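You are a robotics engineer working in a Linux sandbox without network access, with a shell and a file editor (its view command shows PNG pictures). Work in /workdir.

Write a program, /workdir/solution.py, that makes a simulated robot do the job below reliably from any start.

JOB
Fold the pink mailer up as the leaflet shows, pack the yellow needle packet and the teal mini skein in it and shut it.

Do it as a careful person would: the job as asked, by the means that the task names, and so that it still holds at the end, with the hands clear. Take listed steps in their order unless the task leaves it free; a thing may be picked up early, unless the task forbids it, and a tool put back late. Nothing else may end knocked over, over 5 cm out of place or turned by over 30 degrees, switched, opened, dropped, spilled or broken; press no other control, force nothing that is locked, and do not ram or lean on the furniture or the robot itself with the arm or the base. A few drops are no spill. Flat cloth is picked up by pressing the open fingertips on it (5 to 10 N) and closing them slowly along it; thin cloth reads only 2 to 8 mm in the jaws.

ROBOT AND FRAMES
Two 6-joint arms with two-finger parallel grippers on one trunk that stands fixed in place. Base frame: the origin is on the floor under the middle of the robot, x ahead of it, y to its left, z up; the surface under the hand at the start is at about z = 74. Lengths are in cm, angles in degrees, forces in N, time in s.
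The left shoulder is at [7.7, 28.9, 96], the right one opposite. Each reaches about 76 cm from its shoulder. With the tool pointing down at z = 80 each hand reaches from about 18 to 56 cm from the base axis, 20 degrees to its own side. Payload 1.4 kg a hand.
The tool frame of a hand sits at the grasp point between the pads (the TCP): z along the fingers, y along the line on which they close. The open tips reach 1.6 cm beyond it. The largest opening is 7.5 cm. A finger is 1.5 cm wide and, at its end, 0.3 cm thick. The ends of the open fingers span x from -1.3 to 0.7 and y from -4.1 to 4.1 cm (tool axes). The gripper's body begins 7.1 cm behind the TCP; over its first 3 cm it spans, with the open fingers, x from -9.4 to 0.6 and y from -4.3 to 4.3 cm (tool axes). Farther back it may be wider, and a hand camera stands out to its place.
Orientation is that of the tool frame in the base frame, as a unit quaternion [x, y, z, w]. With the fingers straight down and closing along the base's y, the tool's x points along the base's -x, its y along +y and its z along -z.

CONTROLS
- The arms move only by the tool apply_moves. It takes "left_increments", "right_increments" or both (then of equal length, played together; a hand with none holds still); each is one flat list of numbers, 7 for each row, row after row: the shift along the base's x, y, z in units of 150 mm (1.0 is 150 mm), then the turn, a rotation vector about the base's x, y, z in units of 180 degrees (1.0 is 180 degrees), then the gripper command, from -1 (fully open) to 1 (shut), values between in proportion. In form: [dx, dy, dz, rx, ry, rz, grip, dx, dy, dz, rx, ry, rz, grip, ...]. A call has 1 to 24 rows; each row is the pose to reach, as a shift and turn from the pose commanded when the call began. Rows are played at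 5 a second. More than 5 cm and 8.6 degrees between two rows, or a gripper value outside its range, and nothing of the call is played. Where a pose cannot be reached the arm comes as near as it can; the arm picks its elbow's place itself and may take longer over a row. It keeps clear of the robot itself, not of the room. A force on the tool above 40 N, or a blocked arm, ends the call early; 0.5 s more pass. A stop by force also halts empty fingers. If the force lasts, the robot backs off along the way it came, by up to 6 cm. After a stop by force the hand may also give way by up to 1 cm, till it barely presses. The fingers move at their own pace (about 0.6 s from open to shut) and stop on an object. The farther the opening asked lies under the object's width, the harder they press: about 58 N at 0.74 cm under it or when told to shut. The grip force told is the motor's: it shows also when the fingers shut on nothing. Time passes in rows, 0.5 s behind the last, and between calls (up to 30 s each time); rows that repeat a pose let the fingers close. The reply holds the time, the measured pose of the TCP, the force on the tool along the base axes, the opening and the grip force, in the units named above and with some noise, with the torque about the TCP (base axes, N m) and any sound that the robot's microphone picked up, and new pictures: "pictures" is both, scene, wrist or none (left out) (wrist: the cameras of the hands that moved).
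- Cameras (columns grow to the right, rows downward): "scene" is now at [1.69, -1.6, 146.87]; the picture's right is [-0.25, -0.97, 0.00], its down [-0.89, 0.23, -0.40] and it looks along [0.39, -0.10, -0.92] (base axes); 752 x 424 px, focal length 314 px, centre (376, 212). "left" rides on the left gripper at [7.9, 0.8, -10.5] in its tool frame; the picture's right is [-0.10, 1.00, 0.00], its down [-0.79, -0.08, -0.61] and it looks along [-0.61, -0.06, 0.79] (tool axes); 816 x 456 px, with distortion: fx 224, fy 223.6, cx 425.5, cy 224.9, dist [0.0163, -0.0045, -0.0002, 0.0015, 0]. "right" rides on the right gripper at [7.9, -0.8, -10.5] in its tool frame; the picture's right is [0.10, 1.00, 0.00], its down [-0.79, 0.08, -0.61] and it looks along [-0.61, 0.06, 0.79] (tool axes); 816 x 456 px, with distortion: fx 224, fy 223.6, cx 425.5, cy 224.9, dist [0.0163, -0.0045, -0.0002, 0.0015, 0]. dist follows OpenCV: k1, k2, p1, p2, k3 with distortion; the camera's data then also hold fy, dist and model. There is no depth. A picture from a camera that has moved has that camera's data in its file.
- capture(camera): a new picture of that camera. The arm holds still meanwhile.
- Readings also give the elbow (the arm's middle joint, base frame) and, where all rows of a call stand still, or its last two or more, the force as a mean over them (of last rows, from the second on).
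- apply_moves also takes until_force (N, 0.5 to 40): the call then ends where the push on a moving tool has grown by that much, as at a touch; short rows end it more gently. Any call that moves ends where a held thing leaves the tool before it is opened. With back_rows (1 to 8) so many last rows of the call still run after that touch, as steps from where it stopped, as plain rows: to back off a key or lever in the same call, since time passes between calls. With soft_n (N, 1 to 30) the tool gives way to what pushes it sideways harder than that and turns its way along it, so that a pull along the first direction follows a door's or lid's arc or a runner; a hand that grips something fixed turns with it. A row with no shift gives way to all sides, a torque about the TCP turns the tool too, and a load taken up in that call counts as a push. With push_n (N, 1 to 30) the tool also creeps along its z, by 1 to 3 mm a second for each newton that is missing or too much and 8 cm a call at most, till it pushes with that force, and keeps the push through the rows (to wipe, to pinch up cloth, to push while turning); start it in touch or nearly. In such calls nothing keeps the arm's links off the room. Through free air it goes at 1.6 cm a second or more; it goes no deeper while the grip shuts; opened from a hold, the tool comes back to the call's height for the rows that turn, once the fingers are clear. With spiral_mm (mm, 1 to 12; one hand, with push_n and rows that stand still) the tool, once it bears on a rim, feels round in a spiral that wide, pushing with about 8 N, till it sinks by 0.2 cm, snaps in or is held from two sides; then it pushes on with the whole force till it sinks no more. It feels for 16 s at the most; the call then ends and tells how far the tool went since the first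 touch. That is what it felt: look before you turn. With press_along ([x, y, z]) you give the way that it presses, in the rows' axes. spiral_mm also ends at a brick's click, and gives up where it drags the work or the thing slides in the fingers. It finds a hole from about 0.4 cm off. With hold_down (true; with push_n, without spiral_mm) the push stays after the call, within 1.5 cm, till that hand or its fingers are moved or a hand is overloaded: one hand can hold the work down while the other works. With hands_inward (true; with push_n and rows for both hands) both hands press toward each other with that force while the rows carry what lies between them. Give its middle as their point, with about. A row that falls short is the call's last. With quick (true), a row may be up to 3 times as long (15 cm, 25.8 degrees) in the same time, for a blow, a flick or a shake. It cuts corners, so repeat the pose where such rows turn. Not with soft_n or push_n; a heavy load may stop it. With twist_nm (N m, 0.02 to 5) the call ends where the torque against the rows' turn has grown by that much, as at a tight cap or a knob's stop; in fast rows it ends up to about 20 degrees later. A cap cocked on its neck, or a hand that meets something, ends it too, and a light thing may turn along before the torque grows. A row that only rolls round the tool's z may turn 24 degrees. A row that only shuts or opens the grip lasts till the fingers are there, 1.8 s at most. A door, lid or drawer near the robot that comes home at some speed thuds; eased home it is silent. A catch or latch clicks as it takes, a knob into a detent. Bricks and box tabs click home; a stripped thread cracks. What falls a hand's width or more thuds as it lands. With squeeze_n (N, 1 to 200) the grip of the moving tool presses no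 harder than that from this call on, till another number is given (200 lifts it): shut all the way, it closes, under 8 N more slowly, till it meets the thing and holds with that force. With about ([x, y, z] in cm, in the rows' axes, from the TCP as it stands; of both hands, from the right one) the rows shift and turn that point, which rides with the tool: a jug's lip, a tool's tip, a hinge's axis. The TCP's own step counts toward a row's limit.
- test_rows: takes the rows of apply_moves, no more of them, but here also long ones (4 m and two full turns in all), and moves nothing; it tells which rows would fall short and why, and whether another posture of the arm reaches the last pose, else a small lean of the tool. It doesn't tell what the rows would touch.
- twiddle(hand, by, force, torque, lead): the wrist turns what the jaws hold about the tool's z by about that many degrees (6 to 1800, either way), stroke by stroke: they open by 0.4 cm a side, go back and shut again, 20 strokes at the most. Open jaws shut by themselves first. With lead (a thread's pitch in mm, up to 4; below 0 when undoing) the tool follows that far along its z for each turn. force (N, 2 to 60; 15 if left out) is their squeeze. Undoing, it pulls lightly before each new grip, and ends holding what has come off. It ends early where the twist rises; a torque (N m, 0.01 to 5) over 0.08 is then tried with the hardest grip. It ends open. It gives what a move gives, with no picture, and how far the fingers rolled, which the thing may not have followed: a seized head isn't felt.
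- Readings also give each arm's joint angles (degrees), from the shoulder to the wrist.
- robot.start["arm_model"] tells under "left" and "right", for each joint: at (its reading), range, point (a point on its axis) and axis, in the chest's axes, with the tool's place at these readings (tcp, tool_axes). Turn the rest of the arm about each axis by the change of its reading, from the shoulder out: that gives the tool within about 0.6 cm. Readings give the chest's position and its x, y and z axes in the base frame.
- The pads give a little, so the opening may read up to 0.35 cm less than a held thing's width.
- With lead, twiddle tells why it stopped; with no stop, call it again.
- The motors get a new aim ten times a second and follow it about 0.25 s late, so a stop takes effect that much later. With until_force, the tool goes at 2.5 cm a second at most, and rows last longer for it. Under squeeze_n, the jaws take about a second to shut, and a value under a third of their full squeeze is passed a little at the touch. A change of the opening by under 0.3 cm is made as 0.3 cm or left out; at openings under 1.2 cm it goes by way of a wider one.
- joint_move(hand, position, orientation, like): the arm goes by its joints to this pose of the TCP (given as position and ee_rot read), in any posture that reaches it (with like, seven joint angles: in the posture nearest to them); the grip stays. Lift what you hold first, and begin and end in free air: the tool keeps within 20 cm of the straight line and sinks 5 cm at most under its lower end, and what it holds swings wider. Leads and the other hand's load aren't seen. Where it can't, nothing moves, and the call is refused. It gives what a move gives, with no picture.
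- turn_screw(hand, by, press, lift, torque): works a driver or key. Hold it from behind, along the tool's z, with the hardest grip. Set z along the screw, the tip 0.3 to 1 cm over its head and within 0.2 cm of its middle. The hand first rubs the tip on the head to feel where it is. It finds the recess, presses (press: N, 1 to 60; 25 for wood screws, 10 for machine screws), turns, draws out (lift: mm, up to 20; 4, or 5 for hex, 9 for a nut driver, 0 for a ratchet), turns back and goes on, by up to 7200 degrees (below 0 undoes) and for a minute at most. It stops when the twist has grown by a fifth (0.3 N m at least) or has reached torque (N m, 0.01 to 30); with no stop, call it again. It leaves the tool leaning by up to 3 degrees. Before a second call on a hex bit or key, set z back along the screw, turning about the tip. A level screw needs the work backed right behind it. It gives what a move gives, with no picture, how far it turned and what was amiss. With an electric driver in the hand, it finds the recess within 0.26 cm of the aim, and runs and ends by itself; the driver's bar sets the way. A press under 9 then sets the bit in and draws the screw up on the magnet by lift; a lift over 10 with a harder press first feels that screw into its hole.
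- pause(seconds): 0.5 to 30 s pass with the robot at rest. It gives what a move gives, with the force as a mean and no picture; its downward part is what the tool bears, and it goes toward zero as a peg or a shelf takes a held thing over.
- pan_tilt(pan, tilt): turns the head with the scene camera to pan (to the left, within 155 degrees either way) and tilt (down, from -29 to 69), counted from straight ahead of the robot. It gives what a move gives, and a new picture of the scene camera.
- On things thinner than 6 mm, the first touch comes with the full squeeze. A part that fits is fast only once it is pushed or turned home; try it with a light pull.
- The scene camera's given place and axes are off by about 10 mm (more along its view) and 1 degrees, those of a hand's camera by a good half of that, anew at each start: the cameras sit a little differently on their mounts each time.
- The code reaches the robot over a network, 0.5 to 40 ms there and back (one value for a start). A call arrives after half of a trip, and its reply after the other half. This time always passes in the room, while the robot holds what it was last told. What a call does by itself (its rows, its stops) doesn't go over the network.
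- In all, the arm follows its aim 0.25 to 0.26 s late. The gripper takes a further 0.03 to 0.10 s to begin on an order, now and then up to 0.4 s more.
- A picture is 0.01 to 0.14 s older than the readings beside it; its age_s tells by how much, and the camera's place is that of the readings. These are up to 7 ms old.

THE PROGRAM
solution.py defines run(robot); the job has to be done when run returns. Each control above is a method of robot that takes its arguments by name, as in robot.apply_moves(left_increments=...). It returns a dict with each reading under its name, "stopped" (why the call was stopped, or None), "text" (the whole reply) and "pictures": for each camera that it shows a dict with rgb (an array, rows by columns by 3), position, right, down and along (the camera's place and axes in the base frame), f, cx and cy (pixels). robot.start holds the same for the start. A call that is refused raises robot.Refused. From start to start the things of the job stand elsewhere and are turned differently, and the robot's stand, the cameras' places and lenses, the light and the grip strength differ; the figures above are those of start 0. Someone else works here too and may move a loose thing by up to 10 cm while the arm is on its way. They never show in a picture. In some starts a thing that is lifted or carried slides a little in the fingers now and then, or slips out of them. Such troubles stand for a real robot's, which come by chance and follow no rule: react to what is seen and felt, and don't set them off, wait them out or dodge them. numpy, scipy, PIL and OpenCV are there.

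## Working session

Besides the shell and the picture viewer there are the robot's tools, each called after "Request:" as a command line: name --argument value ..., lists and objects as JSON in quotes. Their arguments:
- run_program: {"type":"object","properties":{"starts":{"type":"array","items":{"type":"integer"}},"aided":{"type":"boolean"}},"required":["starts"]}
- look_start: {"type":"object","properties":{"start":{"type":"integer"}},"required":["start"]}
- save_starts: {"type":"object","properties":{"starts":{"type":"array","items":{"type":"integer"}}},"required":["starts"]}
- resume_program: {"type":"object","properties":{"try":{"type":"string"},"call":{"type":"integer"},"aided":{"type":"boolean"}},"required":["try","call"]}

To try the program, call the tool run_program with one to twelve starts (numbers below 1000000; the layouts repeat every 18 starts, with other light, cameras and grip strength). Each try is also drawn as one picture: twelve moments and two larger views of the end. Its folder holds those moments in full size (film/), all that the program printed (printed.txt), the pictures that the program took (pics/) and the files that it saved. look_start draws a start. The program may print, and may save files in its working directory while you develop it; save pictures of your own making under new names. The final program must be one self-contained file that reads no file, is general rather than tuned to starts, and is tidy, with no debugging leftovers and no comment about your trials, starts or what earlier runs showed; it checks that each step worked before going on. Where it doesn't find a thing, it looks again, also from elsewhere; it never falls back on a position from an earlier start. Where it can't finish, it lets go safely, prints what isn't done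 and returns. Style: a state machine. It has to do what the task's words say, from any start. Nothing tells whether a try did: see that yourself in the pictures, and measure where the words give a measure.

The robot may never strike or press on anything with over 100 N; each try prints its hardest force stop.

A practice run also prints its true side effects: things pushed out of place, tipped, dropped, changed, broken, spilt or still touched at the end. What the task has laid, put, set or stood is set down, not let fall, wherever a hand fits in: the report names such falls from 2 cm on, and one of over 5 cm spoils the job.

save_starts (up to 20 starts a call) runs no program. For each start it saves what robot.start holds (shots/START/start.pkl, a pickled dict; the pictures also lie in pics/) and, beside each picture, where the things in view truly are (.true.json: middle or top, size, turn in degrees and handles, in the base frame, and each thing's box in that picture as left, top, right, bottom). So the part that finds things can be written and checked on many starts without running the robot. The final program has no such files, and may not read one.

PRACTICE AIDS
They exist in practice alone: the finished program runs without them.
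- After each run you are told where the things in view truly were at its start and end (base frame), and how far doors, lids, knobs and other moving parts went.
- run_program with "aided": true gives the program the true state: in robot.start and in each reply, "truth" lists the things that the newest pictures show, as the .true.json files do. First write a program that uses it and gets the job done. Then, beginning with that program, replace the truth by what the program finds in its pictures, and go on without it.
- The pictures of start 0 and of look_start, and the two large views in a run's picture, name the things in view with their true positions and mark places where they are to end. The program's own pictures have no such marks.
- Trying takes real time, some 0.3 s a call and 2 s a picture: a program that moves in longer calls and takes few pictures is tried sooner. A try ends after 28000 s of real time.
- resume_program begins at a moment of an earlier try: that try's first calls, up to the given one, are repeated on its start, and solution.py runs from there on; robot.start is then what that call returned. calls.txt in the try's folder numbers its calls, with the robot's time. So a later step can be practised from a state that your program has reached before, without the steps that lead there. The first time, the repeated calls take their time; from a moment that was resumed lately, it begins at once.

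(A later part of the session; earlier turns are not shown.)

```bash
cd /workdir && cat job.py | sed -n 1,520p
```

```text
from lib3 import *

# ---------------------------------------------------------------- the job
# Points and attitudes are written for the right hand; Rig.on mirrors them for the left.

SQUARE = -90.
WALLS_X, TRAY_X = 44., 36.5
HINGE = np.array([0, 5.9, 6.455])
PALM = np.array([.4, 0, -7.])


def cos_sin(degrees):
    return np.cos(np.radians(degrees)), np.sin(np.radians(degrees))


def item_pose(place, tilt, height, width):
    """The hand's pose at an item that lies at x, y, yaw; tilt is its orientation relative to the item."""
    R = turn(2, place[2]) @ tilt
    return Pose([place[0], place[1], TABLE + height] - R @ TIP, R, width)


def differ(first, second, distance, angle):
    """Whether two places (x, y, yaw) of an item differ by more than this."""
    return np.hypot(*(first - second)[:2]) > distance or abs(wrap(2 * (first[2] - second[2]))) > 2 * angle


def side_wall_point(angles, distance):
    """u, v, z of a point on the inner side wall, this far from its crease, and the wall's direction there."""
    point, direction = np.array([9.33, 0, CARD / 2]), 0
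    for angle, length in zip(angles, (6.3, .7, distance)):
        direction += angle
        point = point + length * np.insert(cos_sin(direction), 1, 0)
    return point, direction


def plan_mask(polygons, margin):
    """What these polygons cover from above, with a margin in cm, on the grid PLAN_X, PLAN_Y."""
    mask = np.zeros(PLAN_X.shape, np.uint8)
    for polygon in polygons:
        cv2.fillPoly(mask, [np.round(2 * (polygon[:, 1::-1] - [PLAN_Y[0, 0], PLAN_X[0, 0]])).astype(np.int32)], 1)
    return cv2.dilate(mask, cv2.getStructuringElement(cv2.MORPH_ELLIPSE, (int(4 * margin) + 1,) * 2)) > 0


class Job(Rig):
    """State machine. Each state does one step; then the robot looks, and what it sees decides the next state."""

    def __init__(self, robot):
        super().__init__(robot)
        self.items, self.locked, self.tries = {}, set(), collections.Counter()
        self.outcomes, self.exits, self.clicks = [{}], {}, 0
        self.table, self.flat_x, self.near_edge, self.calibrated = None, None, None, False

    def call(self, control, **arguments):
        reply = super().call(control, **arguments)
        self.clicks += reply['text'].count('click')
        return reply

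    # ------------------------------------------------------------ state machine

    def run(self):
        state = self.next_state()
        while state and self.tries[state] < (9 if state == ('align',) else 5):
            self.tries[state] += 1
            self.step(state)
            state = self.next_state()
        if state:
            undone = ['folding the mailer'] * (len(self.locked) < 2 or state[0].startswith('bend'))
            undone += [f'packing the {name}' for name in ITEMS if not self.is_packed(name)] + ['shutting the lid']
            print('Gave up at the step', *state, '- not done:', ', '.join(undone))
        else:
            print('Done: the mailer is folded, packed and shut.')

    def step(self, state):
        self.outcomes = [{}]
        if not self.attempt(getattr(self, state[0]), *state[1:]):
            self.back_off()
        self.withdraw()
        if self.calibrated:
            self.attempt(self.review)

    @staticmethod
    def attempt(action, *arguments, **named):
        """Does something that may go wrong; tells whether it ran through."""
        try:
            action(*arguments, **named)
        except (Trouble, ValueError, cv2.error) as trouble:
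            print(action.__name__, *arguments, 'was cut short:', trouble)
            return False
        return True

    def next_state(self):
        angle = self.belief.angle
        if self.table is None:
            return 'explore',
        if not self.calibrated:
            return 'calibrate',
        if self.tries['shut',] and angle('lid') > 25:
            return None if angle('lid') > 83 else ('press_lid',) if angle('lid') > 64 else ('shut',)
        for name in ITEMS:
            if name not in self.items:
                return 'search', name
            if not self.is_packed(name) and self.is_in_the_way(name):
                return 'park', name
        if angle('back') < 20:
            return ('lift_back',) if self.stands_at(self.flat_x, 1.3, 3) else ('align',)
        if all(angle(panel) < 45 for panel in PANELS if 'ear' in panel):
            if angle('back') < 62 or angle('front') < 30 and not self.stands_at(WALLS_X, 3, 8):
                return 'set_back',
            if angle('front') < 62:
                return 'raise_front',
        if len(self.locked) < 2:
            if not self.stands_at(WALLS_X + 1, 4, 9):
                return 'shift', WALLS_X
            sides = [side for side in ('right', 'left') if side not in self.locked]
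            for side in sides:
                if min(angle(side + ' back ear'), angle(side + ' front ear')) < 60:
                    return 'fold_ears', side
            if not self.tries['square_up',]:
                return 'square_up',
            return 'roll_side', sides[0]
        if angle('flap') < 45:
            return 'bend_flap',
        for side in ('right', 'left'):
            if angle(side + ' wing') < 87:
                return 'bend_wing', side
        if not self.stands_at(TRAY_X, 2, 6):
            return 'shift', TRAY_X
        for name in ITEMS:
            if not self.is_packed(name):
                return 'pack', name
        return 'shut',

    def stands_at(self, x, within, within_yaw):
        pose = self.belief.x[Belief.POSE]
        return abs(pose[0] - x) < within and abs(pose[1]) < 1.5 * within and abs(wrap(pose[5] - SQUARE)) < within_yaw

    def foresee(self, *outcomes):
        """Notes how the step may leave the panels; it may also leave them as they are."""
        self.outcomes = [*outcomes, {panel: self.belief.angle(panel) for panel in outcomes[0]}]

    # ------------------------------------------------------------ looking

    def lookout(self, side):
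        """A pose beside the mailer from which the hand's camera sees all of it."""
        x, y = self.belief.frame()[0][:2]
        R = turn(2, SQUARE) @ attitude(10, 20, 10)
        R = R if side == 'right' else R * np.outer([1, -1, 1], [1, -1, 1])
        tip = [np.clip(x, 34, 47) - 5, np.clip(y, -10, 10) + 19 * SIGN[side], TABLE + 14]
        return Pose(tip - R @ TIP, R, 7.5)

    def move_aside(self):
        self.move(squeeze=200, **{side: Pose([28, 40 * s, 102], DOWN, 7.5) for side, s in SIGN.items()})

    def back_off(self):
        """Eases off, loosens the grip and draws back each hand that has no way out of its own."""
        for side, arm in self.arms.items():
            if side not in self.exits:
                now = self.pose(side).moved(width=min(7.5, self.reading[side + '_grip_width'] + 1.5))
                self.attempt(self.move, step=1.5, squeeze=200, **{side: [now, now.moved([0, 0, 3] - 5 * now.R[:, 2])]})

    def withdraw(self):
        """Takes the working hand away from the mailer, then the one that holds it."""
        for side in sorted(SIGN, key=lambda side: side in self.exits):
            for path in self.exits.pop(side, []) + [self.lookout(side)]:
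                self.attempt(self.move, step=1.5 if isinstance(path, list) else 3, squeeze=200, **{side: path})
        for side in SIGN:
            self.attempt(self.get_in_step, side)

    def review(self):
        """Finds out where the mailer and the items are and how the panels stand."""
        belief = self.belief
        views = [self.view(camera) for camera in ('scene', 'left', 'right')]
        belief.unsettle(1.5)
        belief.choose(views, self.outcomes)
        if belief.misfit(views[0]) > .12:
            belief.locate(views[0])
            belief.choose(views, self.outcomes)
        sights = [(view, *belief.camera(view)) for view in views]
        for name in () if self.tries['shut',] else ITEMS:
            place = find_item(name, sights)
            to_beat = item_support(name, self.items[name], sights) + 6 if name in self.items else 0
            if place is not None and item_support(name, place, sights) > max(to_beat, 0):
                self.items[name] = place

    def glance(self, camera):
        """Looks again just before a touch."""
        belief, view = self.belief, self.view(camera)
        start, before = None, belief.frame()[0]
        belief.loosen(.2, .5)
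        if belief.misfit(view) > .06:
            belief.loosen(1, 2)
            start = belief.aim_cameras([view])
        x, cov, _ = belief.fit([view], (8, 5, 3, 3), start)
        if belief.misfit(view, x) > .12 or np.linalg.norm(belief.frame(x)[0] - before) > 2:
            raise Trouble('the mailer is no longer where it was')
        belief.x, belief.cov = x, cov

    def explore(self):
        """Finds the blank, and how much of the table is free."""
        self.move_aside()
        pan, tilt = ((0, 60), (0, 50), (20, 60), (-20, 60), (0, 68))[self.tries['explore',] - 1]
        self.call('pan_tilt', pan=pan, tilt=tilt)
        view = self.view('scene')
        self.belief = Belief()
        self.belief.locate(view)
        self.belief.fit_silhouette([view], {})
        self.belief.update([view], (12, 8, 5, 3, 3))
        if self.belief.misfit(view) > .12:
            raise Trouble('the blank is not in view')
        seen = view.plan(np.any(list(view.colours.values()), 0), *self.belief.camera(view)) > .5
        seen = cv2.morphologyEx(seen.astype('u1'), cv2.MORPH_CLOSE, np.ones((5, 5), 'u1'))
        seen = cv2.morphologyEx(seen, cv2.MORPH_OPEN, np.ones((9, 9), 'u1'))
        outline = max(cv2.findContours(seen, cv2.RETR_EXTERNAL, cv2.CHAIN_APPROX_SIMPLE)[0], key=cv2.contourArea)
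        self.table = cv2.fillPoly(np.zeros_like(seen), [cv2.convexHull(outline)], 1) > 0
        ahead, strip = PLAN_X[:, 0], abs(PLAN_Y[0]) < 13
        self.near_edge = ahead[self.table[:, strip].all(1).argmax()]
        far = np.append(ahead[(ahead > 56) & (seen[:, strip].mean(1) < .85)], 90)[0]
        self.flat_x = float(np.clip(max(min(far - 32, 32.5), self.near_edge + 5), 30.5, 34))

    def calibrate(self):
        """Looks at the flat blank from many sides to learn how far hands and cameras are from their readings."""
        x, y = self.belief.frame()[0][:2]
        middle = np.array([np.clip(x, 37, 42), np.clip(y, -6, 6), TABLE])
        for side, s in SIGN.items():
            views = []
            for u, v, z, yaw, inward, ahead in ((10, -3, 13, 20, 0, 0), (9, 1, 8, 80, 15, 0), (6, 3, 7, 40, 35, 10),
                                                (6, 0, 8, -10, 30, 0), (9, 0, 7, 0, -10, 20), (12, 3, 18, 90, 40, -5)):
                R = turn(2, SQUARE) @ attitude(yaw, inward, ahead) * np.outer([1, -s, 1], [1, -s, 1])
                self.move(**{side: Pose(middle + [v, s * u, z] - R @ TIP, R, 7.5)})
                views.append(self.view(side))
            self.move(**{side: self.lookout(side)})
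            if not self.belief.calibrate(views):
                self.belief, self.table = Belief(), None
                raise Trouble(f'the views of the {side} hand do not fit together')
        self.calibrated = True

    # ------------------------------------------------------------ the items

    def is_packed(self, name):
        origin, frame = self.belief.frame()
        u, v = (self.items[name][:2] - origin[:2]) @ frame[:2, :2] if name in self.items else (99, 99)
        return len(self.locked) == 2 and abs(u) < 8 and abs(v) < 5.3

    def work_area(self):
        """Where the mailer and the hands will pass, on the grid PLAN_X, PLAN_Y."""
        area = (abs(PLAN_Y) < 28) | (abs(PLAN_Y) < 35) & (PLAN_X > 42)
        if self.belief.angle('back') < 20:
            now, trial = self.belief.x[Belief.POSE], self.belief.x.copy()
            for part in np.linspace(0, 1, 13):
                trial[Belief.POSE] = now + part * ([self.flat_x, 0, *now[2:5], SQUARE] - now)
                area |= plan_mask(self.belief.polygons(trial), 1.5)
        return area

    def is_in_the_way(self, name):
        if self.choose_grasp(name) is None:
            return True
        return len(self.locked) < 2 and np.any(self.work_area() & plan_mask(item_faces(name, self.items[name]), 0))

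    def reaches(self, side, pose):
        """Whether the arm gets to this pose with room to spare and clear of the robot's stand."""
        q = self.joints_for(side, pose)
        return joint_margin(q) > 4 and q[2] > 28 and clears_stand(side, q)

    def meets_mailer(self, pose):
        """Whether a hand in this pose is too near to a raised panel."""
        origin, frame = self.belief.frame()
        rim = rim_points(np.zeros(3), self.belief.x[Belief.ANGLES])[1]
        x, y, z = ((origin + rim[rim[:, 2] > 1] @ frame.T - pose.p) @ pose.R).T
        beside = (x > np.maximum(1.3 * z - 3.5, -10.5)) & (x < np.where(z < -9, 11.5, 1.5))
        return np.any(beside & (abs(y) < 6) & (z < 2.5))

    def choose_grasp(self, name, spot=None):
        """The hand, flip and tilt that suit best to carry the item to a spot, else to the tray; None if none does."""
        place, options = self.items[name], []
        side = 'left' if place[1] > 0 else 'right'
        ways = itertools.product((0, 180), (15, 0, 32, -15, 45, -32), (0, 10, -10, 20, -20, 30, -30))
        for flip, lean, sway in ways if spot else ((0, 32, 0), (180, 32, 0)):
            tilt = turn(2, flip) @ turn(0, sway) @ turn(1, -lean) @ DOWN
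            low, high = item_pose(place, tilt, .8, 6.5), item_pose(place, tilt, 7, 6.5)
            goal = item_pose((*(spot or (TRAY_X - 1, 18 * SIGN[side])), -flip), tilt, .8, 6.5)
            path = [high] + [low.toward(goal, part) for part in np.linspace(0, 1, 9)]
            if all(self.reaches(side, pose) for pose in path) and not any(map(self.meets_mailer, (low, high))):
                options.append((abs(lean - 15) + 5 * abs(sway) + abs(wrap(place[2] + flip)) / 4, flip, tilt))
        return (side, *min(options, key=lambda option: option[0])[1:]) if options else None

    def take(self, name, grasp):
        """Grips the item where it lies and lifts it a little; tells where that was."""
        if grasp is None:
            raise Trouble(f'no hand gets at the {name}')
        side, _, tilt = grasp
        place = self.items.pop(name)
        self.move(**{side: item_pose(place, tilt, 7, 6.5)})
        view = self.view(side)
        found = find_item(name, [(view, *self.belief.camera(view))])
        if found is not None:
            self.items[name] = found.copy()
            found[2] = place[2] + wrap(2 * (found[2] - place[2])) / 2
        if found is None or differ(found, place, 3, 20):
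            raise Trouble(f'the {name} is no longer where it was')
        self.move(step=1.5, **{side: [item_pose(found, tilt, height, 6.5) for height in (4, .8)]})
        self.move(squeeze=18, **{side: item_pose(found, tilt, .8, 0)})
        del self.items[name]
        if not 1.2 < self.reading[side + '_grip_width'] < 4.5:
            raise Trouble(f'the {name} is not in the jaws')
        self.move(step=1.5, carrying=True, **{side: item_pose(found, tilt, 2.3, 0)})
        return found

    def set_down(self, name, side, place, tilt):
        self.move(step=2, carrying=True, **{side: item_pose(place, tilt, 2.3, 0)})
        self.move(step=.7, carrying=True, **{side: item_pose(place, tilt, .8, 0)})
        self.move(squeeze=200, **{side: item_pose(place, tilt, .8, 6.5)})
        self.move(**{side: item_pose(place, tilt, 8, 6.5)})
        self.items[name] = np.array(place, float)

    def search(self, name):
        """Looks for an item that is not in view, with the arms out of the way and then from the hands."""
        attempt = self.tries['search', name] - 1
        self.move(**{side: Pose([(28, 20, 36)[attempt % 3], (40, 48, 24)[attempt % 3] * s, 102], DOWN, 7.5)
                     for side, s in SIGN.items()})
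        views = [self.view(camera) for camera in ('scene', 'left', 'right')]
        place = find_item(name, [(view, *self.belief.camera(view)) for view in views])
        if place is not None:
            self.items[name], self.tries['search', name] = place, 0

    def park(self, name):
        """Sets the item down beside the work, where it is easy to take again."""
        s = 1 if self.items[name][1] > 0 else -1
        taken = ~self.table | self.work_area()
        for other in set(self.items) - {name}:
            taken |= plan_mask(item_faces(other, self.items[other]), 5)
        crowded = cv2.blur(taken.astype('f4'), (13, 23))
        cost = np.hypot(2 * (PLAN_X - 37), PLAN_Y - 38 * s) + 300 * crowded + 100 * (PLAN_X < 36)
        spot = PLAN_X.flat[cost.argmin()], PLAN_Y.flat[cost.argmin()]
        grasp = self.choose_grasp(name, spot)
        self.take(name, grasp)
        side, flip, tilt = grasp
        self.set_down(name, side, (*spot, -flip), tilt)

    def pack(self, name):
        """Carries the item over the side wall and lays it on the tray's floor; if that fails, brings it back."""
        self.foresee({side + ' wing': self.belief.angle(side + ' wing') - 6 for side in SIGN})
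        grasp = self.choose_grasp(name)
        place = self.take(name, grasp)
        side, _, tilt = grasp
        origin, frame = self.belief.frame()
        u, opening = 2.5, self.reading[side + '_grip_width'] + 1.4
        for other in filter(self.is_packed, self.items):
            u = 2.5 * SIGN[side] * np.sign((self.items[other][:2] - origin[:2]) @ frame[:2, 0])

        def at(u, v, z, width=0.):
            return self.on(side, (u, v, z), attitude(0, 0, 32), width)

        try:
            self.glance('scene')
            self.move(step=2, carrying=True, **{side: [at(18, 1, 2.3), at(17, 0, 6.5), at(14.5, -3.5, 8.7),
                                                       at(u, -3.5, 8.7), at(u, -.6, 8.2), at(u, .4, 7)]})
            self.move(step=1, carrying=True, **{side: at(u, .4, 1.1)})
            if self.miss(side)[2] > .8:
                raise Trouble(f'the {name} does not get down to the floor')
        except Trouble:
            if self.reading[side + '_grip_width'] > 1.2:
                now = self.pose(side)
                now = now.moved((0, 0, max(0, TABLE + 10 - now.p[2])), 0)
                self.move(step=2, carrying=True, **{side: [now, item_pose(place, tilt, 8.5, 0)]})
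                self.set_down(name, side, place, tilt)
            raise
        self.move(squeeze=200, **{side: at(u, .4, 1.1, opening)})
        self.move(**{side: [at(u, -1, 6, opening), at(u, -3.5, 10, opening), at(14, -3.5, 12, opening)]})

    # ------------------------------------------------------------ holding and moving the mailer

    def align(self):
        """One stroke that drags the flat blank toward its working place, under two fingertips."""
        now = self.belief.x[Belief.POSE][[0, 1, 5]]
        way = np.array([self.flat_x, 0, SQUARE]) - now
        way *= min(1, 38 / max(abs(way[2]), 1))
        spots = np.array([(u, v, 0) for u in np.arange(-20, 21, 2.5) for v in np.arange(-10, 28, 2.5)])
        room = cv2.erode(PANEL_MASKS.any(0).astype('u1'), np.ones((31, 31), 'u1'))
        spots = spots[room[(10 * spots[:, 1] + 150).astype(int), (10 * spots[:, 0] + 250).astype(int)] > 0]
        tracks = np.array([spots @ turn(2, yaw).T + [x, y, TABLE + CARD] for x, y, yaw in
                           now + np.outer(np.linspace(0, 1, 7), way)])
        x, y = tracks[..., 0], tracks[..., 1]
        strain = np.maximum(max(29, self.near_edge + 2) - x, x - 45).max(0).clip(0)
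        apart = (y[:, :, None] - y[:, None, :]).min(0)
        worth = -abs(apart - 26) - 4 * (strain[:, None] + strain) - .3 * abs(y[3][:, None] + y[3])
        chosen = dict(zip(SIGN, np.unravel_index(worth.argmax(), worth.shape)))

        def press(side, k, height=0., force=(0, 0, 0)):
            point = tracks[k, chosen[side]]
            R = turn(1, -np.interp(point[0], (36, 52), (0, 28))) @ turn(0, -10 * SIGN[side]) @ DOWN
            return Pose(point + [0, 0, height] - R @ TIP, R, 0, force)

        def pull(side, k):
            return 6 * (.5 * unit(tracks[k, chosen[side]] - tracks[k - 1, chosen[side]]) - [0, 0, 1])

        self.move(**{side: [press(side, 0, 8), press(side, 0, 3)] for side in SIGN})
        self.glance('right')
        self.move(step=.7, **{side: [press(side, 0, .2), press(side, 0, 0, (0, 0, -6))] for side in SIGN})
        self.move(step=1, **{side: [press(side, k, 0, pull(side, k)) for k in range(1, 7)] for side in SIGN})
        self.move(step=1, **{side: press(side, 6, 0, pull(side, 6) - 3 * self.miss(side) * [1, 1, 0]) for side in SIGN})
        self.belief.place(*now + way, 1, 3)
        self.move(step=1, **{side: [press(side, 6, .3), press(side, 6, 5)] for side in SIGN})

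    def bear_down(self, side, pose, force):
        """Presses on what lies at about this pose, and goes up or down until the force read is the one wanted."""
        height = 0.
        for _ in range(3):
            self.move(step=.17, **{side: pose.moved((0, 0, height), force=(0, 0, -force))})
            excess = self.reading[side + '_force'][2] - force
            if abs(excess) < 3:
                break
            height += np.clip(excess / 30, -.3, .3)
        return self.arms[side].aim.p[2] - pose.p[2]

    def hold_base(self, side, u, v, R=attitude(90, 35, 8), enter=-1):
        """Pins the base to the table with the shut fingers; they come down where the wrist misses the flap."""
        def at(u, v, z):
            return self.on(side, (u, v, z), R, 0)

        self.move(**{side: [at(u + 5, enter, 11), at(u, enter, 3.5), at(u, v, 2)]})
        self.exits[side] = [[at(u, v, .8), at(u, v, 2), at(u, v - 1, 5)], at(u + 5, -1, 11)]
        self.move(step=.3, **{side: at(u, v, .7)})
        self.bear_down(side, at(u, v, .45), 16)

    def hold_tray(self, side, x):
        """Grips the front wall, slides the tray to this distance from the robot and presses it down."""
        def at(width, z=3.2, force=0):
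            return self.on(side, (2.6, -5.9, z), attitude(90, 42, 0), width, (0, 0, -force))

        self.move(**{side: at(4, 10)})
        self.glance(side)
        self.move(step=1.5, **{side: at(4)})
        self.move(squeeze=200, **{side: at(0)})
        if not self.stands_at(x, 1, 3):
            self.belief.place(x, 0, SQUARE, .4, 1.5)
            self.move(step=1.5, **{side: at(0)})
        self.exits[side] = [[at(0), at(4)], at(4, 10)]
        self.move(**{side: at(0, force=10)})

    def shift(self, x):
        self.hold_tray('left', x)

    def feel_table(self, side, pose, tip=TIP):
        """The height at which this fingertip just clears the table."""
        self.move(step=.6, **{side: [pose, pose.moved(force=(0, 0, -4))]})
        now = self.pose(side)
        return (now.p + now.R @ (tip * [1, -SIGN[side], 1]))[2] - TABLE + .2

    def load_on_other_finger(self, side):
        """How much of the downward push goes through the finger that is not meant to bear it."""
        R, tip = self.pose(side).R, self.arms[side].aim.tip
        moment = 100 * np.array(self.reading[side + '_wrist_torque']) - np.cross(R @ tip, self.reading[side + '_force'])
        lever = np.cross(R[:, 1] * -2 * tip[1], [0, 0, 1])
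        return moment @ lever / (lever @ lever)

    def pinch_up(self, side, crease, away, length, R, finger, top, squeeze=14, press=24, behind=.7):
        """Lifts a flat panel's edge: one finger pins the card behind the crease, the other closes on the edge."""
        away = np.array([*away, 0.])
        anchor, axis = np.array([*crease, .4]) - behind * away, np.cross(away, [0, 0, 1])

        def at(angle, width=None, force=0, height=0):
            edge = length * np.array(cos_sin(angle)) + [behind, -CARD]
            tilted = spin(axis * np.degrees(np.arctan2(edge[1], edge[0]))) @ R
            tip = fingertip(finger, width or np.linalg.norm(edge) - .15)
            return self.on(side, anchor + [0, 0, height], tilted, width or 3, (0, 0, -force), tip)

        self.move(**{side: [at(0, 7.5, height=8), at(0, 7.5, height=2.3)]})
        self.glance(side)
        self.move(step=.5, **{side: at(.5, 7.5, height=.3)})
        for start in np.arange(.5, 5):
            anchor[2] += self.bear_down(side, at(start, 7.5), press)
            if self.load_on_other_finger(side) < 4:
                break
        self.move(step=.5, squeeze=squeeze, **{side: at(start, force=press)})
        self.move(step=.4, **{side: [at(angle, force=press + 2) for angle in np.linspace(start, top, 7)[1:]]})
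        self.wait(12)
        pose = self.arms[side].aim
        self.move(squeeze=200, **{side: pose.moved((0, 0, .2), 7.5)})
        self.move(**{side: pose.moved((0, 0, 4), 7.5)})

    # ------------------------------------------------------------ back and front wall

    def lift_back(self):
        """Slides a finger under the lid's right wing and swings lid and back wall up by it."""
        self.foresee({'back': 45, 'lid': 1, 'right wing': 13}, {'back': 0, 'lid': 0, 'right wing': 10})
        lower, R = fingertip(-1, 7.5), turn(2, -12) @ attitude(0, 66)

        def flat(u, z):
            return self.on('right', (u, 18.7, z), R, 7.5, tip=lower)

        def swung(angle, u, force=2.3):
            c, s = cos_sin(angle)
            return self.on('right', (u, 5.9 + 13 * c, 13 * s), turn(0, angle / 2) @ R, 7.5,
                           (0, -force * s, force * c), lower)

        if self.belief.angle('right wing') < 8 or self.tries['lift_back',] > 2:
            self.pinch_up('right', (8.2, 19), (1, 0), 5.48, attitude(0, 0, 28), 1, 35, behind=.9)
        self.move(right=flat(17, 4))
        self.hold_base('left', 2, 0, attitude(75, 26, 20))
        floor = self.feel_table('right', flat(15.5, .6), lower)
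        self.move(step=.7, right=[flat(15, floor), flat(11.2, floor)])
        self.move(step=1.5, right=[swung(4, 10, 1.5), swung(10, 8.5)] + [swung(angle, 8) for angle in range(27, 96, 17)])
        self.wait(5)
        self.move(step=1.5, right=[swung(80, 8, 0), swung(60, 8, 0), swung(42, 9, 0), swung(42, 18, 0)])

    def set_back(self):
        """Takes the back wall by its ear, draws the blank away from the robot and overfolds the wall."""
        self.foresee({'back': 82, 'lid': 0, 'right back ear': 0}, {'back': 55, 'lid': 0, 'right back ear': 0})
        now = self.belief.angle('back')

        def at(angle, lean=None, width=0, out=0, force=0):
            R, (c, s) = attitude(-90, 30, (lean or angle) - 90), cos_sin(angle)
            return self.on('right', [12.2, 5.9 + 3.5 * c, .15 + 3.5 * s] - out * R[:, 2], R, width, (0, 0, -force))

        lean = max(now, 68)
        self.move(right=[self.on('right', (24, 6, 13), attitude(-10, 35, 5), 5), at(now, lean, 5, 8)])
        self.glance('right')
        self.move(step=1, right=at(now, lean, 5))
        self.move(squeeze=200, right=at(max(now, 55), lean))
        self.move(right=at(max(now, 72)))
```

```bash
cd /workdir && sed -n 520,790p job.py
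```

```text
        self.move(right=at(max(now, 72)))
        self.belief.place(WALLS_X, 0, SQUARE, 1, 3)
        self.move(step=1, right=at(85))
        self.move(step=1, right=[at(angle, force=2) for angle in (100, 120, 135, 144)])
        self.wait(20)
        self.move(step=1, right=[at(angle) for angle in (120, 100, 82)])
        self.move(right=[at(82, width=4), at(82, width=4, out=8), self.on('right', (24, 2, 13), attitude(-30, 25, 5))])

    def raise_front(self):
        """Slides a finger under the front wall's edge and overfolds the wall."""
        self.foresee({'front': 84}, {'front': 45}, {'front': 9})
        now = self.belief.angle('front')

        def at(angle, force, gap=0):
            ahead, inward = np.interp(angle, (10, 50), (38, 45)), np.interp(angle, (20, 110), (8, 38))
            depth, width = np.interp(angle, (50, 100), (.7, 1.1)), np.interp(angle, (60, 130), (2.2, 1.3))
            (c, s), (along, up) = cos_sin(angle), cos_sin(max(angle, 90 - ahead))
            normal = np.array([0, up, along])
            point = [6, -5.9 - 6.26 * c + depth * along - gap, .15 + 6.26 * s - depth * up] - .3 * normal
            point[2] = max(point[2], floor)
            return self.on('right', point, attitude(90, inward, ahead), width, force * normal, fingertip(1, width))

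        def holder(push):
            return pinned.moved(force=pinned.force - push * self.belief.frame()[1][:, 1])

        floor, start = .7, max(now, 9)
        if now < 14:
            self.move(right=self.on('right', (10, -8, 10), attitude(60, 20), 7.5))
            self.pinch_up('right', (6, -5.9), (0, -1), 6.26, attitude(90, 25), -1, 28, 19, 26, .75)
        self.move(right=at(9, 0, 1).moved((0, 0, 3 + start / 10), 2.2))
        self.hold_base('left', -3, 2, attitude(90, 35, 2), enter=-4)
        pinned, floor = self.arms['left'].aim, self.feel_table('right', at(9, 0, 1), fingertip(1, 2.2))
        self.move(step=.7, right=at(9, 0, 1))
        self.move(step=.5, right=at(9, 3), left=holder(1))
        self.move(step=.8, right=[at(angle, 5.5) for angle in (13, 20, *range(30, 141, 10))], left=holder(2))
        self.wait(15)
        self.move(step=1, right=[at(angle, 0) for angle in range(140, 59, -20)], left=holder(0))
        self.move(right=self.arms['right'].aim.moved((-1, 0, 3)))

    # ------------------------------------------------------------ ears and side walls

    def fold_ears(self, side):
        """Pushes the two ears of one side round from behind, well past the right angle."""
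        ears = {1: side + ' back ear', -1: side + ' front ear'}
        walls = {wall: min(self.belief.angle(wall), 76) for wall in ('front', 'back')}
        self.foresee(*({ears[1]: back, ears[-1]: front, **walls} for back, front in ((85, 85), (85, 0), (0, 85))))

        def at(end, angle, force=0, shift=(0, 0, 0)):
            c, s = cos_sin(angle)
            ahead = np.interp(angle, (0, 140), (0, 25) if end > 0 else (22, -8))
            inward = np.interp(angle, (0, 60), (40, 30)) if end > 0 else 30
            radius = np.interp(angle, (-16, 30), (4.2, 3.5))
            point = np.add([9 + radius * c + .5 * s, end * (6.3 - radius * s + .5 * c), 2.3], shift)
            return self.on(side, point, attitude(-75, inward, ahead), 0, (-force * s, -force * c * end, 0))

        self.hold_base(OTHER[side], 2, .5)
        for end, ear in ears.items():
            if self.belief.angle(ear) > 60:
                continue
            if end > 0:
                self.move(**{side: [at(end, -26, shift=(8, -4, 7)), at(end, -26, shift=(5, 0, 1))]})
            else:
                self.move(**{side: at(end, -16, shift=(0, 0, 6))})
            self.move(step=1.5, **{side: at(end, -26 if end > 0 else -16)})
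            self.move(step=.8, **{side: [at(end, angle, 2) for angle in (15, 30, 45, 60, 75, 90, 110, 125, 143)]})
            self.wait(10)
            self.move(step=1.2, **{side: [at(end, angle) for angle in (120, 100, 80, 55)]})
            self.move(**{side: at(end, 55, shift=(2, 0, 6))})

    def square_up(self):
        """Pulls back and front wall upright by two ears, so that the side walls will roll over the ears."""
        self.foresee({'back': 84, 'front': 84})
        grips = {side: (end, np.clip(self.belief.angle(wall), 71, 84), self.belief.angle(f'{side} {wall} ear'))
                 for side, end, wall in (('left', 1, 'back'), ('right', -1, 'front'))}

        def at(side, width, upright, out=0, force=0):
            end, wall, ear = grips[side]
            tilt, ear = turn(0, 0 if upright else end * (wall - 90)), 90 if upright else ear
            R, (c, s) = tilt @ turn(2, end * (90 - ear)) @ attitude(0, 0, 42 if end > 0 else 20), cos_sin(ear)
            point = [0, end * 5.9, .15] + tilt @ [9 + 3.4 * c, -end * 3.4 * s, 3.2] - out * R[:, 2]
            return self.on(side, point, R, width, (0, 0, -force))

        self.move(**{side: at(side, 3.5, False, 7) for side in SIGN})
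        self.move(step=1.2, **{side: at(side, 3.5, False) for side in SIGN})
        self.move(squeeze=200, **{side: at(side, 0, False) for side in SIGN})
        self.move(step=.5, **{side: at(side, 0, True, force=5) for side in SIGN})
        self.wait(5)
        self.move(**{side: [at(side, 3, True), at(side, 3, True, 7)] for side in SIGN})

    def roll_side(self, side):
        """Scoops up the side panels, rolls them over the ears and presses the tabs into their slots."""
        panels = [side + ' outer', side + ' top', side + ' inner']
        self.foresee(*(dict(zip(panels, angles)) for angles in ((90, 88, 92), (55, 35, 35), (0, 0, 12))))

        def scoop(outer, bend, gap=0., force=0., depth=.9):
            point, direction = side_wall_point((outer, bend / 2, bend / 2), 6.07)
            c, s = cos_sin(max(direction, 51))
            point += [gap - depth * c + .45 * s, -.5, -depth * s - .45 * c]
            point[2] = max(point[2], floor)
            return self.on(side, point, attitude(0, 52), 0, (-force * s, 0, force * c))

        def roll(angles, distance, inward, ahead, width, force, pull=0., v=-.5):
            point, direction = side_wall_point(angles, distance)
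            c, s = cos_sin(direction)
            return self.on(side, point + [.35 * s, v, -.35 * c], turn(1, inward) @ attitude(0, 0, ahead), width,
                           (pull * c - force * s, 0, pull * s + force * c), fingertip(1, width))

        floor = .8
        if sum(map(self.belief.angle, panels)) < 8:
            self.pinch_up(side, (16.33, -2), (1, 0), 6.07, attitude(0, 0, 28), 1, 36, behind=.5)
            self.belief.expect(side + ' inner', 12, 4)
            self.move(**{side: self.lookout(side)})
        if self.locked:
            self.hold_tray(OTHER[side], WALLS_X)
        else:
            self.hold_base(OTHER[side], 3, .5)
        self.move(**{side: scoop(0, 12, 1.2).moved((0, 0, 4), 0)})
        self.glance(side)
        floor = self.feel_table(side, scoop(0, 12, 1.2))
        self.move(step=.5, **{side: [scoop(0, 8, 1), scoop(0, 10, 0, 1), scoop(5, 22, 0, 1.5), scoop(15, 26, 0, 1.5)]})
        self.move(step=.8, **{side: [
            scoop(25, 28, 0, 1.5, 1.1), roll((40, 14, 14), 4.6, 50, 10, 0, 1.5), roll((55, 8, 20), 3.8, 48, 20, 3.5, 2),
            roll((70, 8, 20), 2.9, 46, 25, 7.5, 2.5, -1), roll((88, 8, 20), 2, 45, 28, 7.5, 3, -1)]})
        self.move(step=.5, **{side: [
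            roll((90, 25, 22), 2.1, 42, 30, 7.5, 5, 1), roll((90, 50, 22), 2.3, 36, 30, 7.5, 5.5, 1.5),
            roll((90, 75, 24), 2.5, 28, 30, 6.6, 5.5, 1.5), roll((90, 95, 30), 2.8, 18, 32, 5.6, 5, 1.5)]})
        self.wait(6)
        self.move(step=.6, **{side: [roll((90, 95, 48), 3.3, 6, 36, 4.4, 3, 1, .6),
                                     roll((90, 92, 58), 3.8, 0, 38, 3.7, 2, 0, 1.2)]})
        self.press_tabs(side)

    def press_tabs(self, side):
        """Swings the inner wall home with the jaws and presses on the wall's top with the palm, till both tabs click."""
        def palm(width, height=0.):
            pose = self.on(side, (min(9.65 - width / 2, 9), -3.3, 7.3 + height), attitude(0, 0, 48), tip=PALM)
            return pose.moved(width=width, force=push)

        def bear(width, wanted, squeeze):
            for _ in range(3):
                missing = [0, 0, -wanted] + np.array(self.reading[side + '_force'])
                push[:] += np.clip(.8 * missing, [-3, -3, -12], [3, 3, 6])
                self.move(step=.3, squeeze=squeeze, **{side: palm(width)})
                if self.reading[side + '_force'][2] > wanted - 3:
                    break

        push = np.zeros(3)
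        self.move(step=1, squeeze=200, **{side: palm(3.7, .6)})
        self.move(step=.4, **{side: palm(0, .3)})
        self.wait(2)
        if self.reading[side + '_grip_width'] < .55:
            raise Trouble('the side wall is not between the jaws')
        self.move(step=.3, squeeze=7, **{side: palm(0)})
        bear(0, 27, 7)
        for width, squeeze in ((1.25, 200), (0, 200), (0, 7)) * 5 + ((1.5, 200),):
            self.wait(3)
            if self.tabs_are_home(side):
                break
            bear(width, 33, squeeze)
        if self.tabs_are_home(side):
            bear(1.25, 28, 200)
            self.wait(8)
        push[:] = 0
        self.move(step=1, squeeze=200, **{side: [palm(1.5), palm(2.6, 1)]})
        self.move(**{side: palm(2.6, 7)})
        self.tabs_are_home(side)

    def tabs_are_home(self, side):
        """Whether two more clicks were heard; if so, notes that this side is locked and square."""
        if side not in self.locked and self.clicks >= 2:
            self.locked.add(side)
            self.outcomes, self.clicks = [{}], 0
            self.belief.expect('front', 89.5, .02)
            self.belief.expect('back', 88, 1)
            for panel in ('outer', 'top', 'inner', 'back ear', 'front ear'):
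                self.belief.expect(f'{side} {panel}', 90, .02)
        return side in self.locked

    # ------------------------------------------------------------ the lid

    def lid_lean(self):
        return self.belief.angle('back') + self.belief.angle('lid') - 90

    def bend_flap(self):
        """Takes the tuck flap by its corner and creases it, leaning the lid back to make room for the hand."""
        self.foresee({'flap': 62, 'lid': -10}, {'flap': 25, 'lid': -5})

        def at(lid, flap, width=0., out=0):
            tilt = turn(0, lid + flap)
            R = tilt @ attitude(90, 55, 0)
            return self.on('right', HINGE + turn(0, lid) @ [0, 0, 11.43] + tilt @ [5, 0, 1.6] - out * R[:, 2], R, width)

        self.hold_tray('left', TRAY_X)
        lid, flap = self.lid_lean(), self.belief.angle('flap')
        self.move(right=[self.on('right', (19, 2, 20), attitude(60, 35, 0), 3.5), at(lid, flap, 3.5, 6)])
        self.glance('right')
        self.move(step=1.5, right=at(lid, flap, 3.5))
        self.move(squeeze=200, right=at(lid, flap))
        self.move(step=1.5, right=[at(lid + part * (-35 - lid), flap + part * (115 - flap))
                                   for part in np.linspace(.1, 1, 10)])
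        self.wait(3)
        self.move(step=1.5, right=[at(-15, 90), at(-5, 75), at(0, 62)])
        self.move(right=[at(0, 60, 3), at(0, 60, 3, 8), self.on('right', (19, 0, 20), attitude(60, 35, 0))])

    def bend_wing(self, side):
        """Pushes a wing round from behind, well past the right angle, following the lid as it gives way."""
        self.foresee({side + ' wing': 91, 'lid': -10}, {side + ' wing': 55, 'lid': -10})

        def at(angle, force=0, out=0):
            give = np.interp(angle, (0, 25, 65, 95, 130), (0, .9, 1, .55, 0)) * most if force else 0
            (c, s), tilt = cos_sin(angle), turn(0, self.lid_lean() - 1 + give)
            point, R = np.array([8.2 + 4.1 * c + .3 * s, .3 * c - 4.1 * s, 4.4]), tilt @ attitude(90, 72, 0)
            width = 5.5 if angle < 100 else np.interp(angle, (100, 125), (.8, 0)) - point[1]
            return self.on(side, HINGE + tilt @ point - out * R[:, 2], R, width, (-force * s, -force * max(c, 0), 0),
                           fingertip(-1, width))

        most = np.interp(self.belief.angle(side + ' wing'), (3, 12, 45), (14, 6, 1))
        self.hold_tray(OTHER[side], TRAY_X)
        self.move(**{side: [self.on(side, (21, 6, 14), attitude(90, 55, 0), 5.5), at(-22, out=5)]})
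        self.glance(side)
        self.move(step=1.5, **{side: at(-22)})
        self.move(step=.8, **{side: [at(angle, 3) for angle in (*range(5, 160, 10), 163)]})
        self.wait(5 + 8 * self.tries['bend_wing', side])
        self.move(step=1.5, **{side: [at(angle) for angle in (140, 120, 100, 80)]})
        self.move(**{side: at(80, out=8)})

    def shut(self):
        """Pinches flap and lid between two fingertips, swings the flap in behind the front wall, presses the lid home."""
        self.foresee({'lid': 91, 'flap': 88}, {'lid': 45, 'flap': 72}, {'lid': 15, 'flap': 70})

        def fork(lid, flap, width=None, force=3, height=0.):
            pitch = np.interp(lid, (-10, 0, 10, 20, 30, 40, 69), (-5, -18, -18, -15, -3, 10, 40))
            normal, crease = turn(0, lid)[:, 1], HINGE + turn(0, lid) @ [0, 0, 11.43]
            point = crease + turn(0, lid + flap) @ [0, CARD / 2, 4.4]
            width = width or ((crease - point) @ normal + CARD / 2) / (turn(0, pitch)[:, 1] @ normal)
            return self.on('right', point + [0, 0, height], attitude(90, 38, pitch), width, (0, 0, -force),
                           TIP + [0, width / 2, 0])

        lid, flap = self.lid_lean(), self.belief.angle('flap')
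        self.move(right=[self.on('right', (14, 2, 24), attitude(70, 30, 0), 7), fork(lid, flap, 7, 0, 2.5)])
        self.glance('right')
        self.move(step=.6, right=[fork(lid, flap, 7, 0), fork(lid + 3, (flap + 98) / 2, 7, 2), fork(lid + 7, 98, 7)])
        self.move(step=.6, right=[fork(lid + 10, 102)] + [
            fork(angle, np.interp(angle, (10, 20, 40, 50), (104, 108, 118, 120)))
            for angle in (10, 20, 30, 40, 50, 58, 64, 69) if angle > lid + 14])
        self.push_lid_home([self.on_lid(69, 22, 5.2, 3), self.on_lid(71, 8, 7.5, 4)])

    def press_lid(self):
        """Presses down a lid whose flap is already behind the front wall."""
        self.foresee({'lid': 91, 'flap': 88})
        above = self.on_lid(self.lid_lean(), 5, 7.5, 0)
        self.move(right=[self.on('right', (14, 0, 18), attitude(70, 30, 0), 7.5), above.moved((0, 0, 3))])
        self.glance('right')
        self.push_lid_home([above])

    def on_lid(self, lid, ahead, width, force):
        """The pose in which the rear fingertip presses on the lid at this angle."""
        return self.on('right', HINGE + turn(0, lid) @ [0, CARD / 2, 7], attitude(90, 38, ahead), width,
                       (0, 0, -force), TIP - [0, width / 2, 0])

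    def push_lid_home(self, lead_in):
        force = 5 + 3 * self.tries['press_lid',]
        self.move(step=.6, right=lead_in + [self.on_lid(lid, 5, 7.5, force) for lid in (78, 88)])
        self.wait(12)
        self.move(step=1, right=self.on_lid(90, 5, 7.5, 0).moved((0, 0, 5)))


def run(robot):
    Job(robot).run()
```

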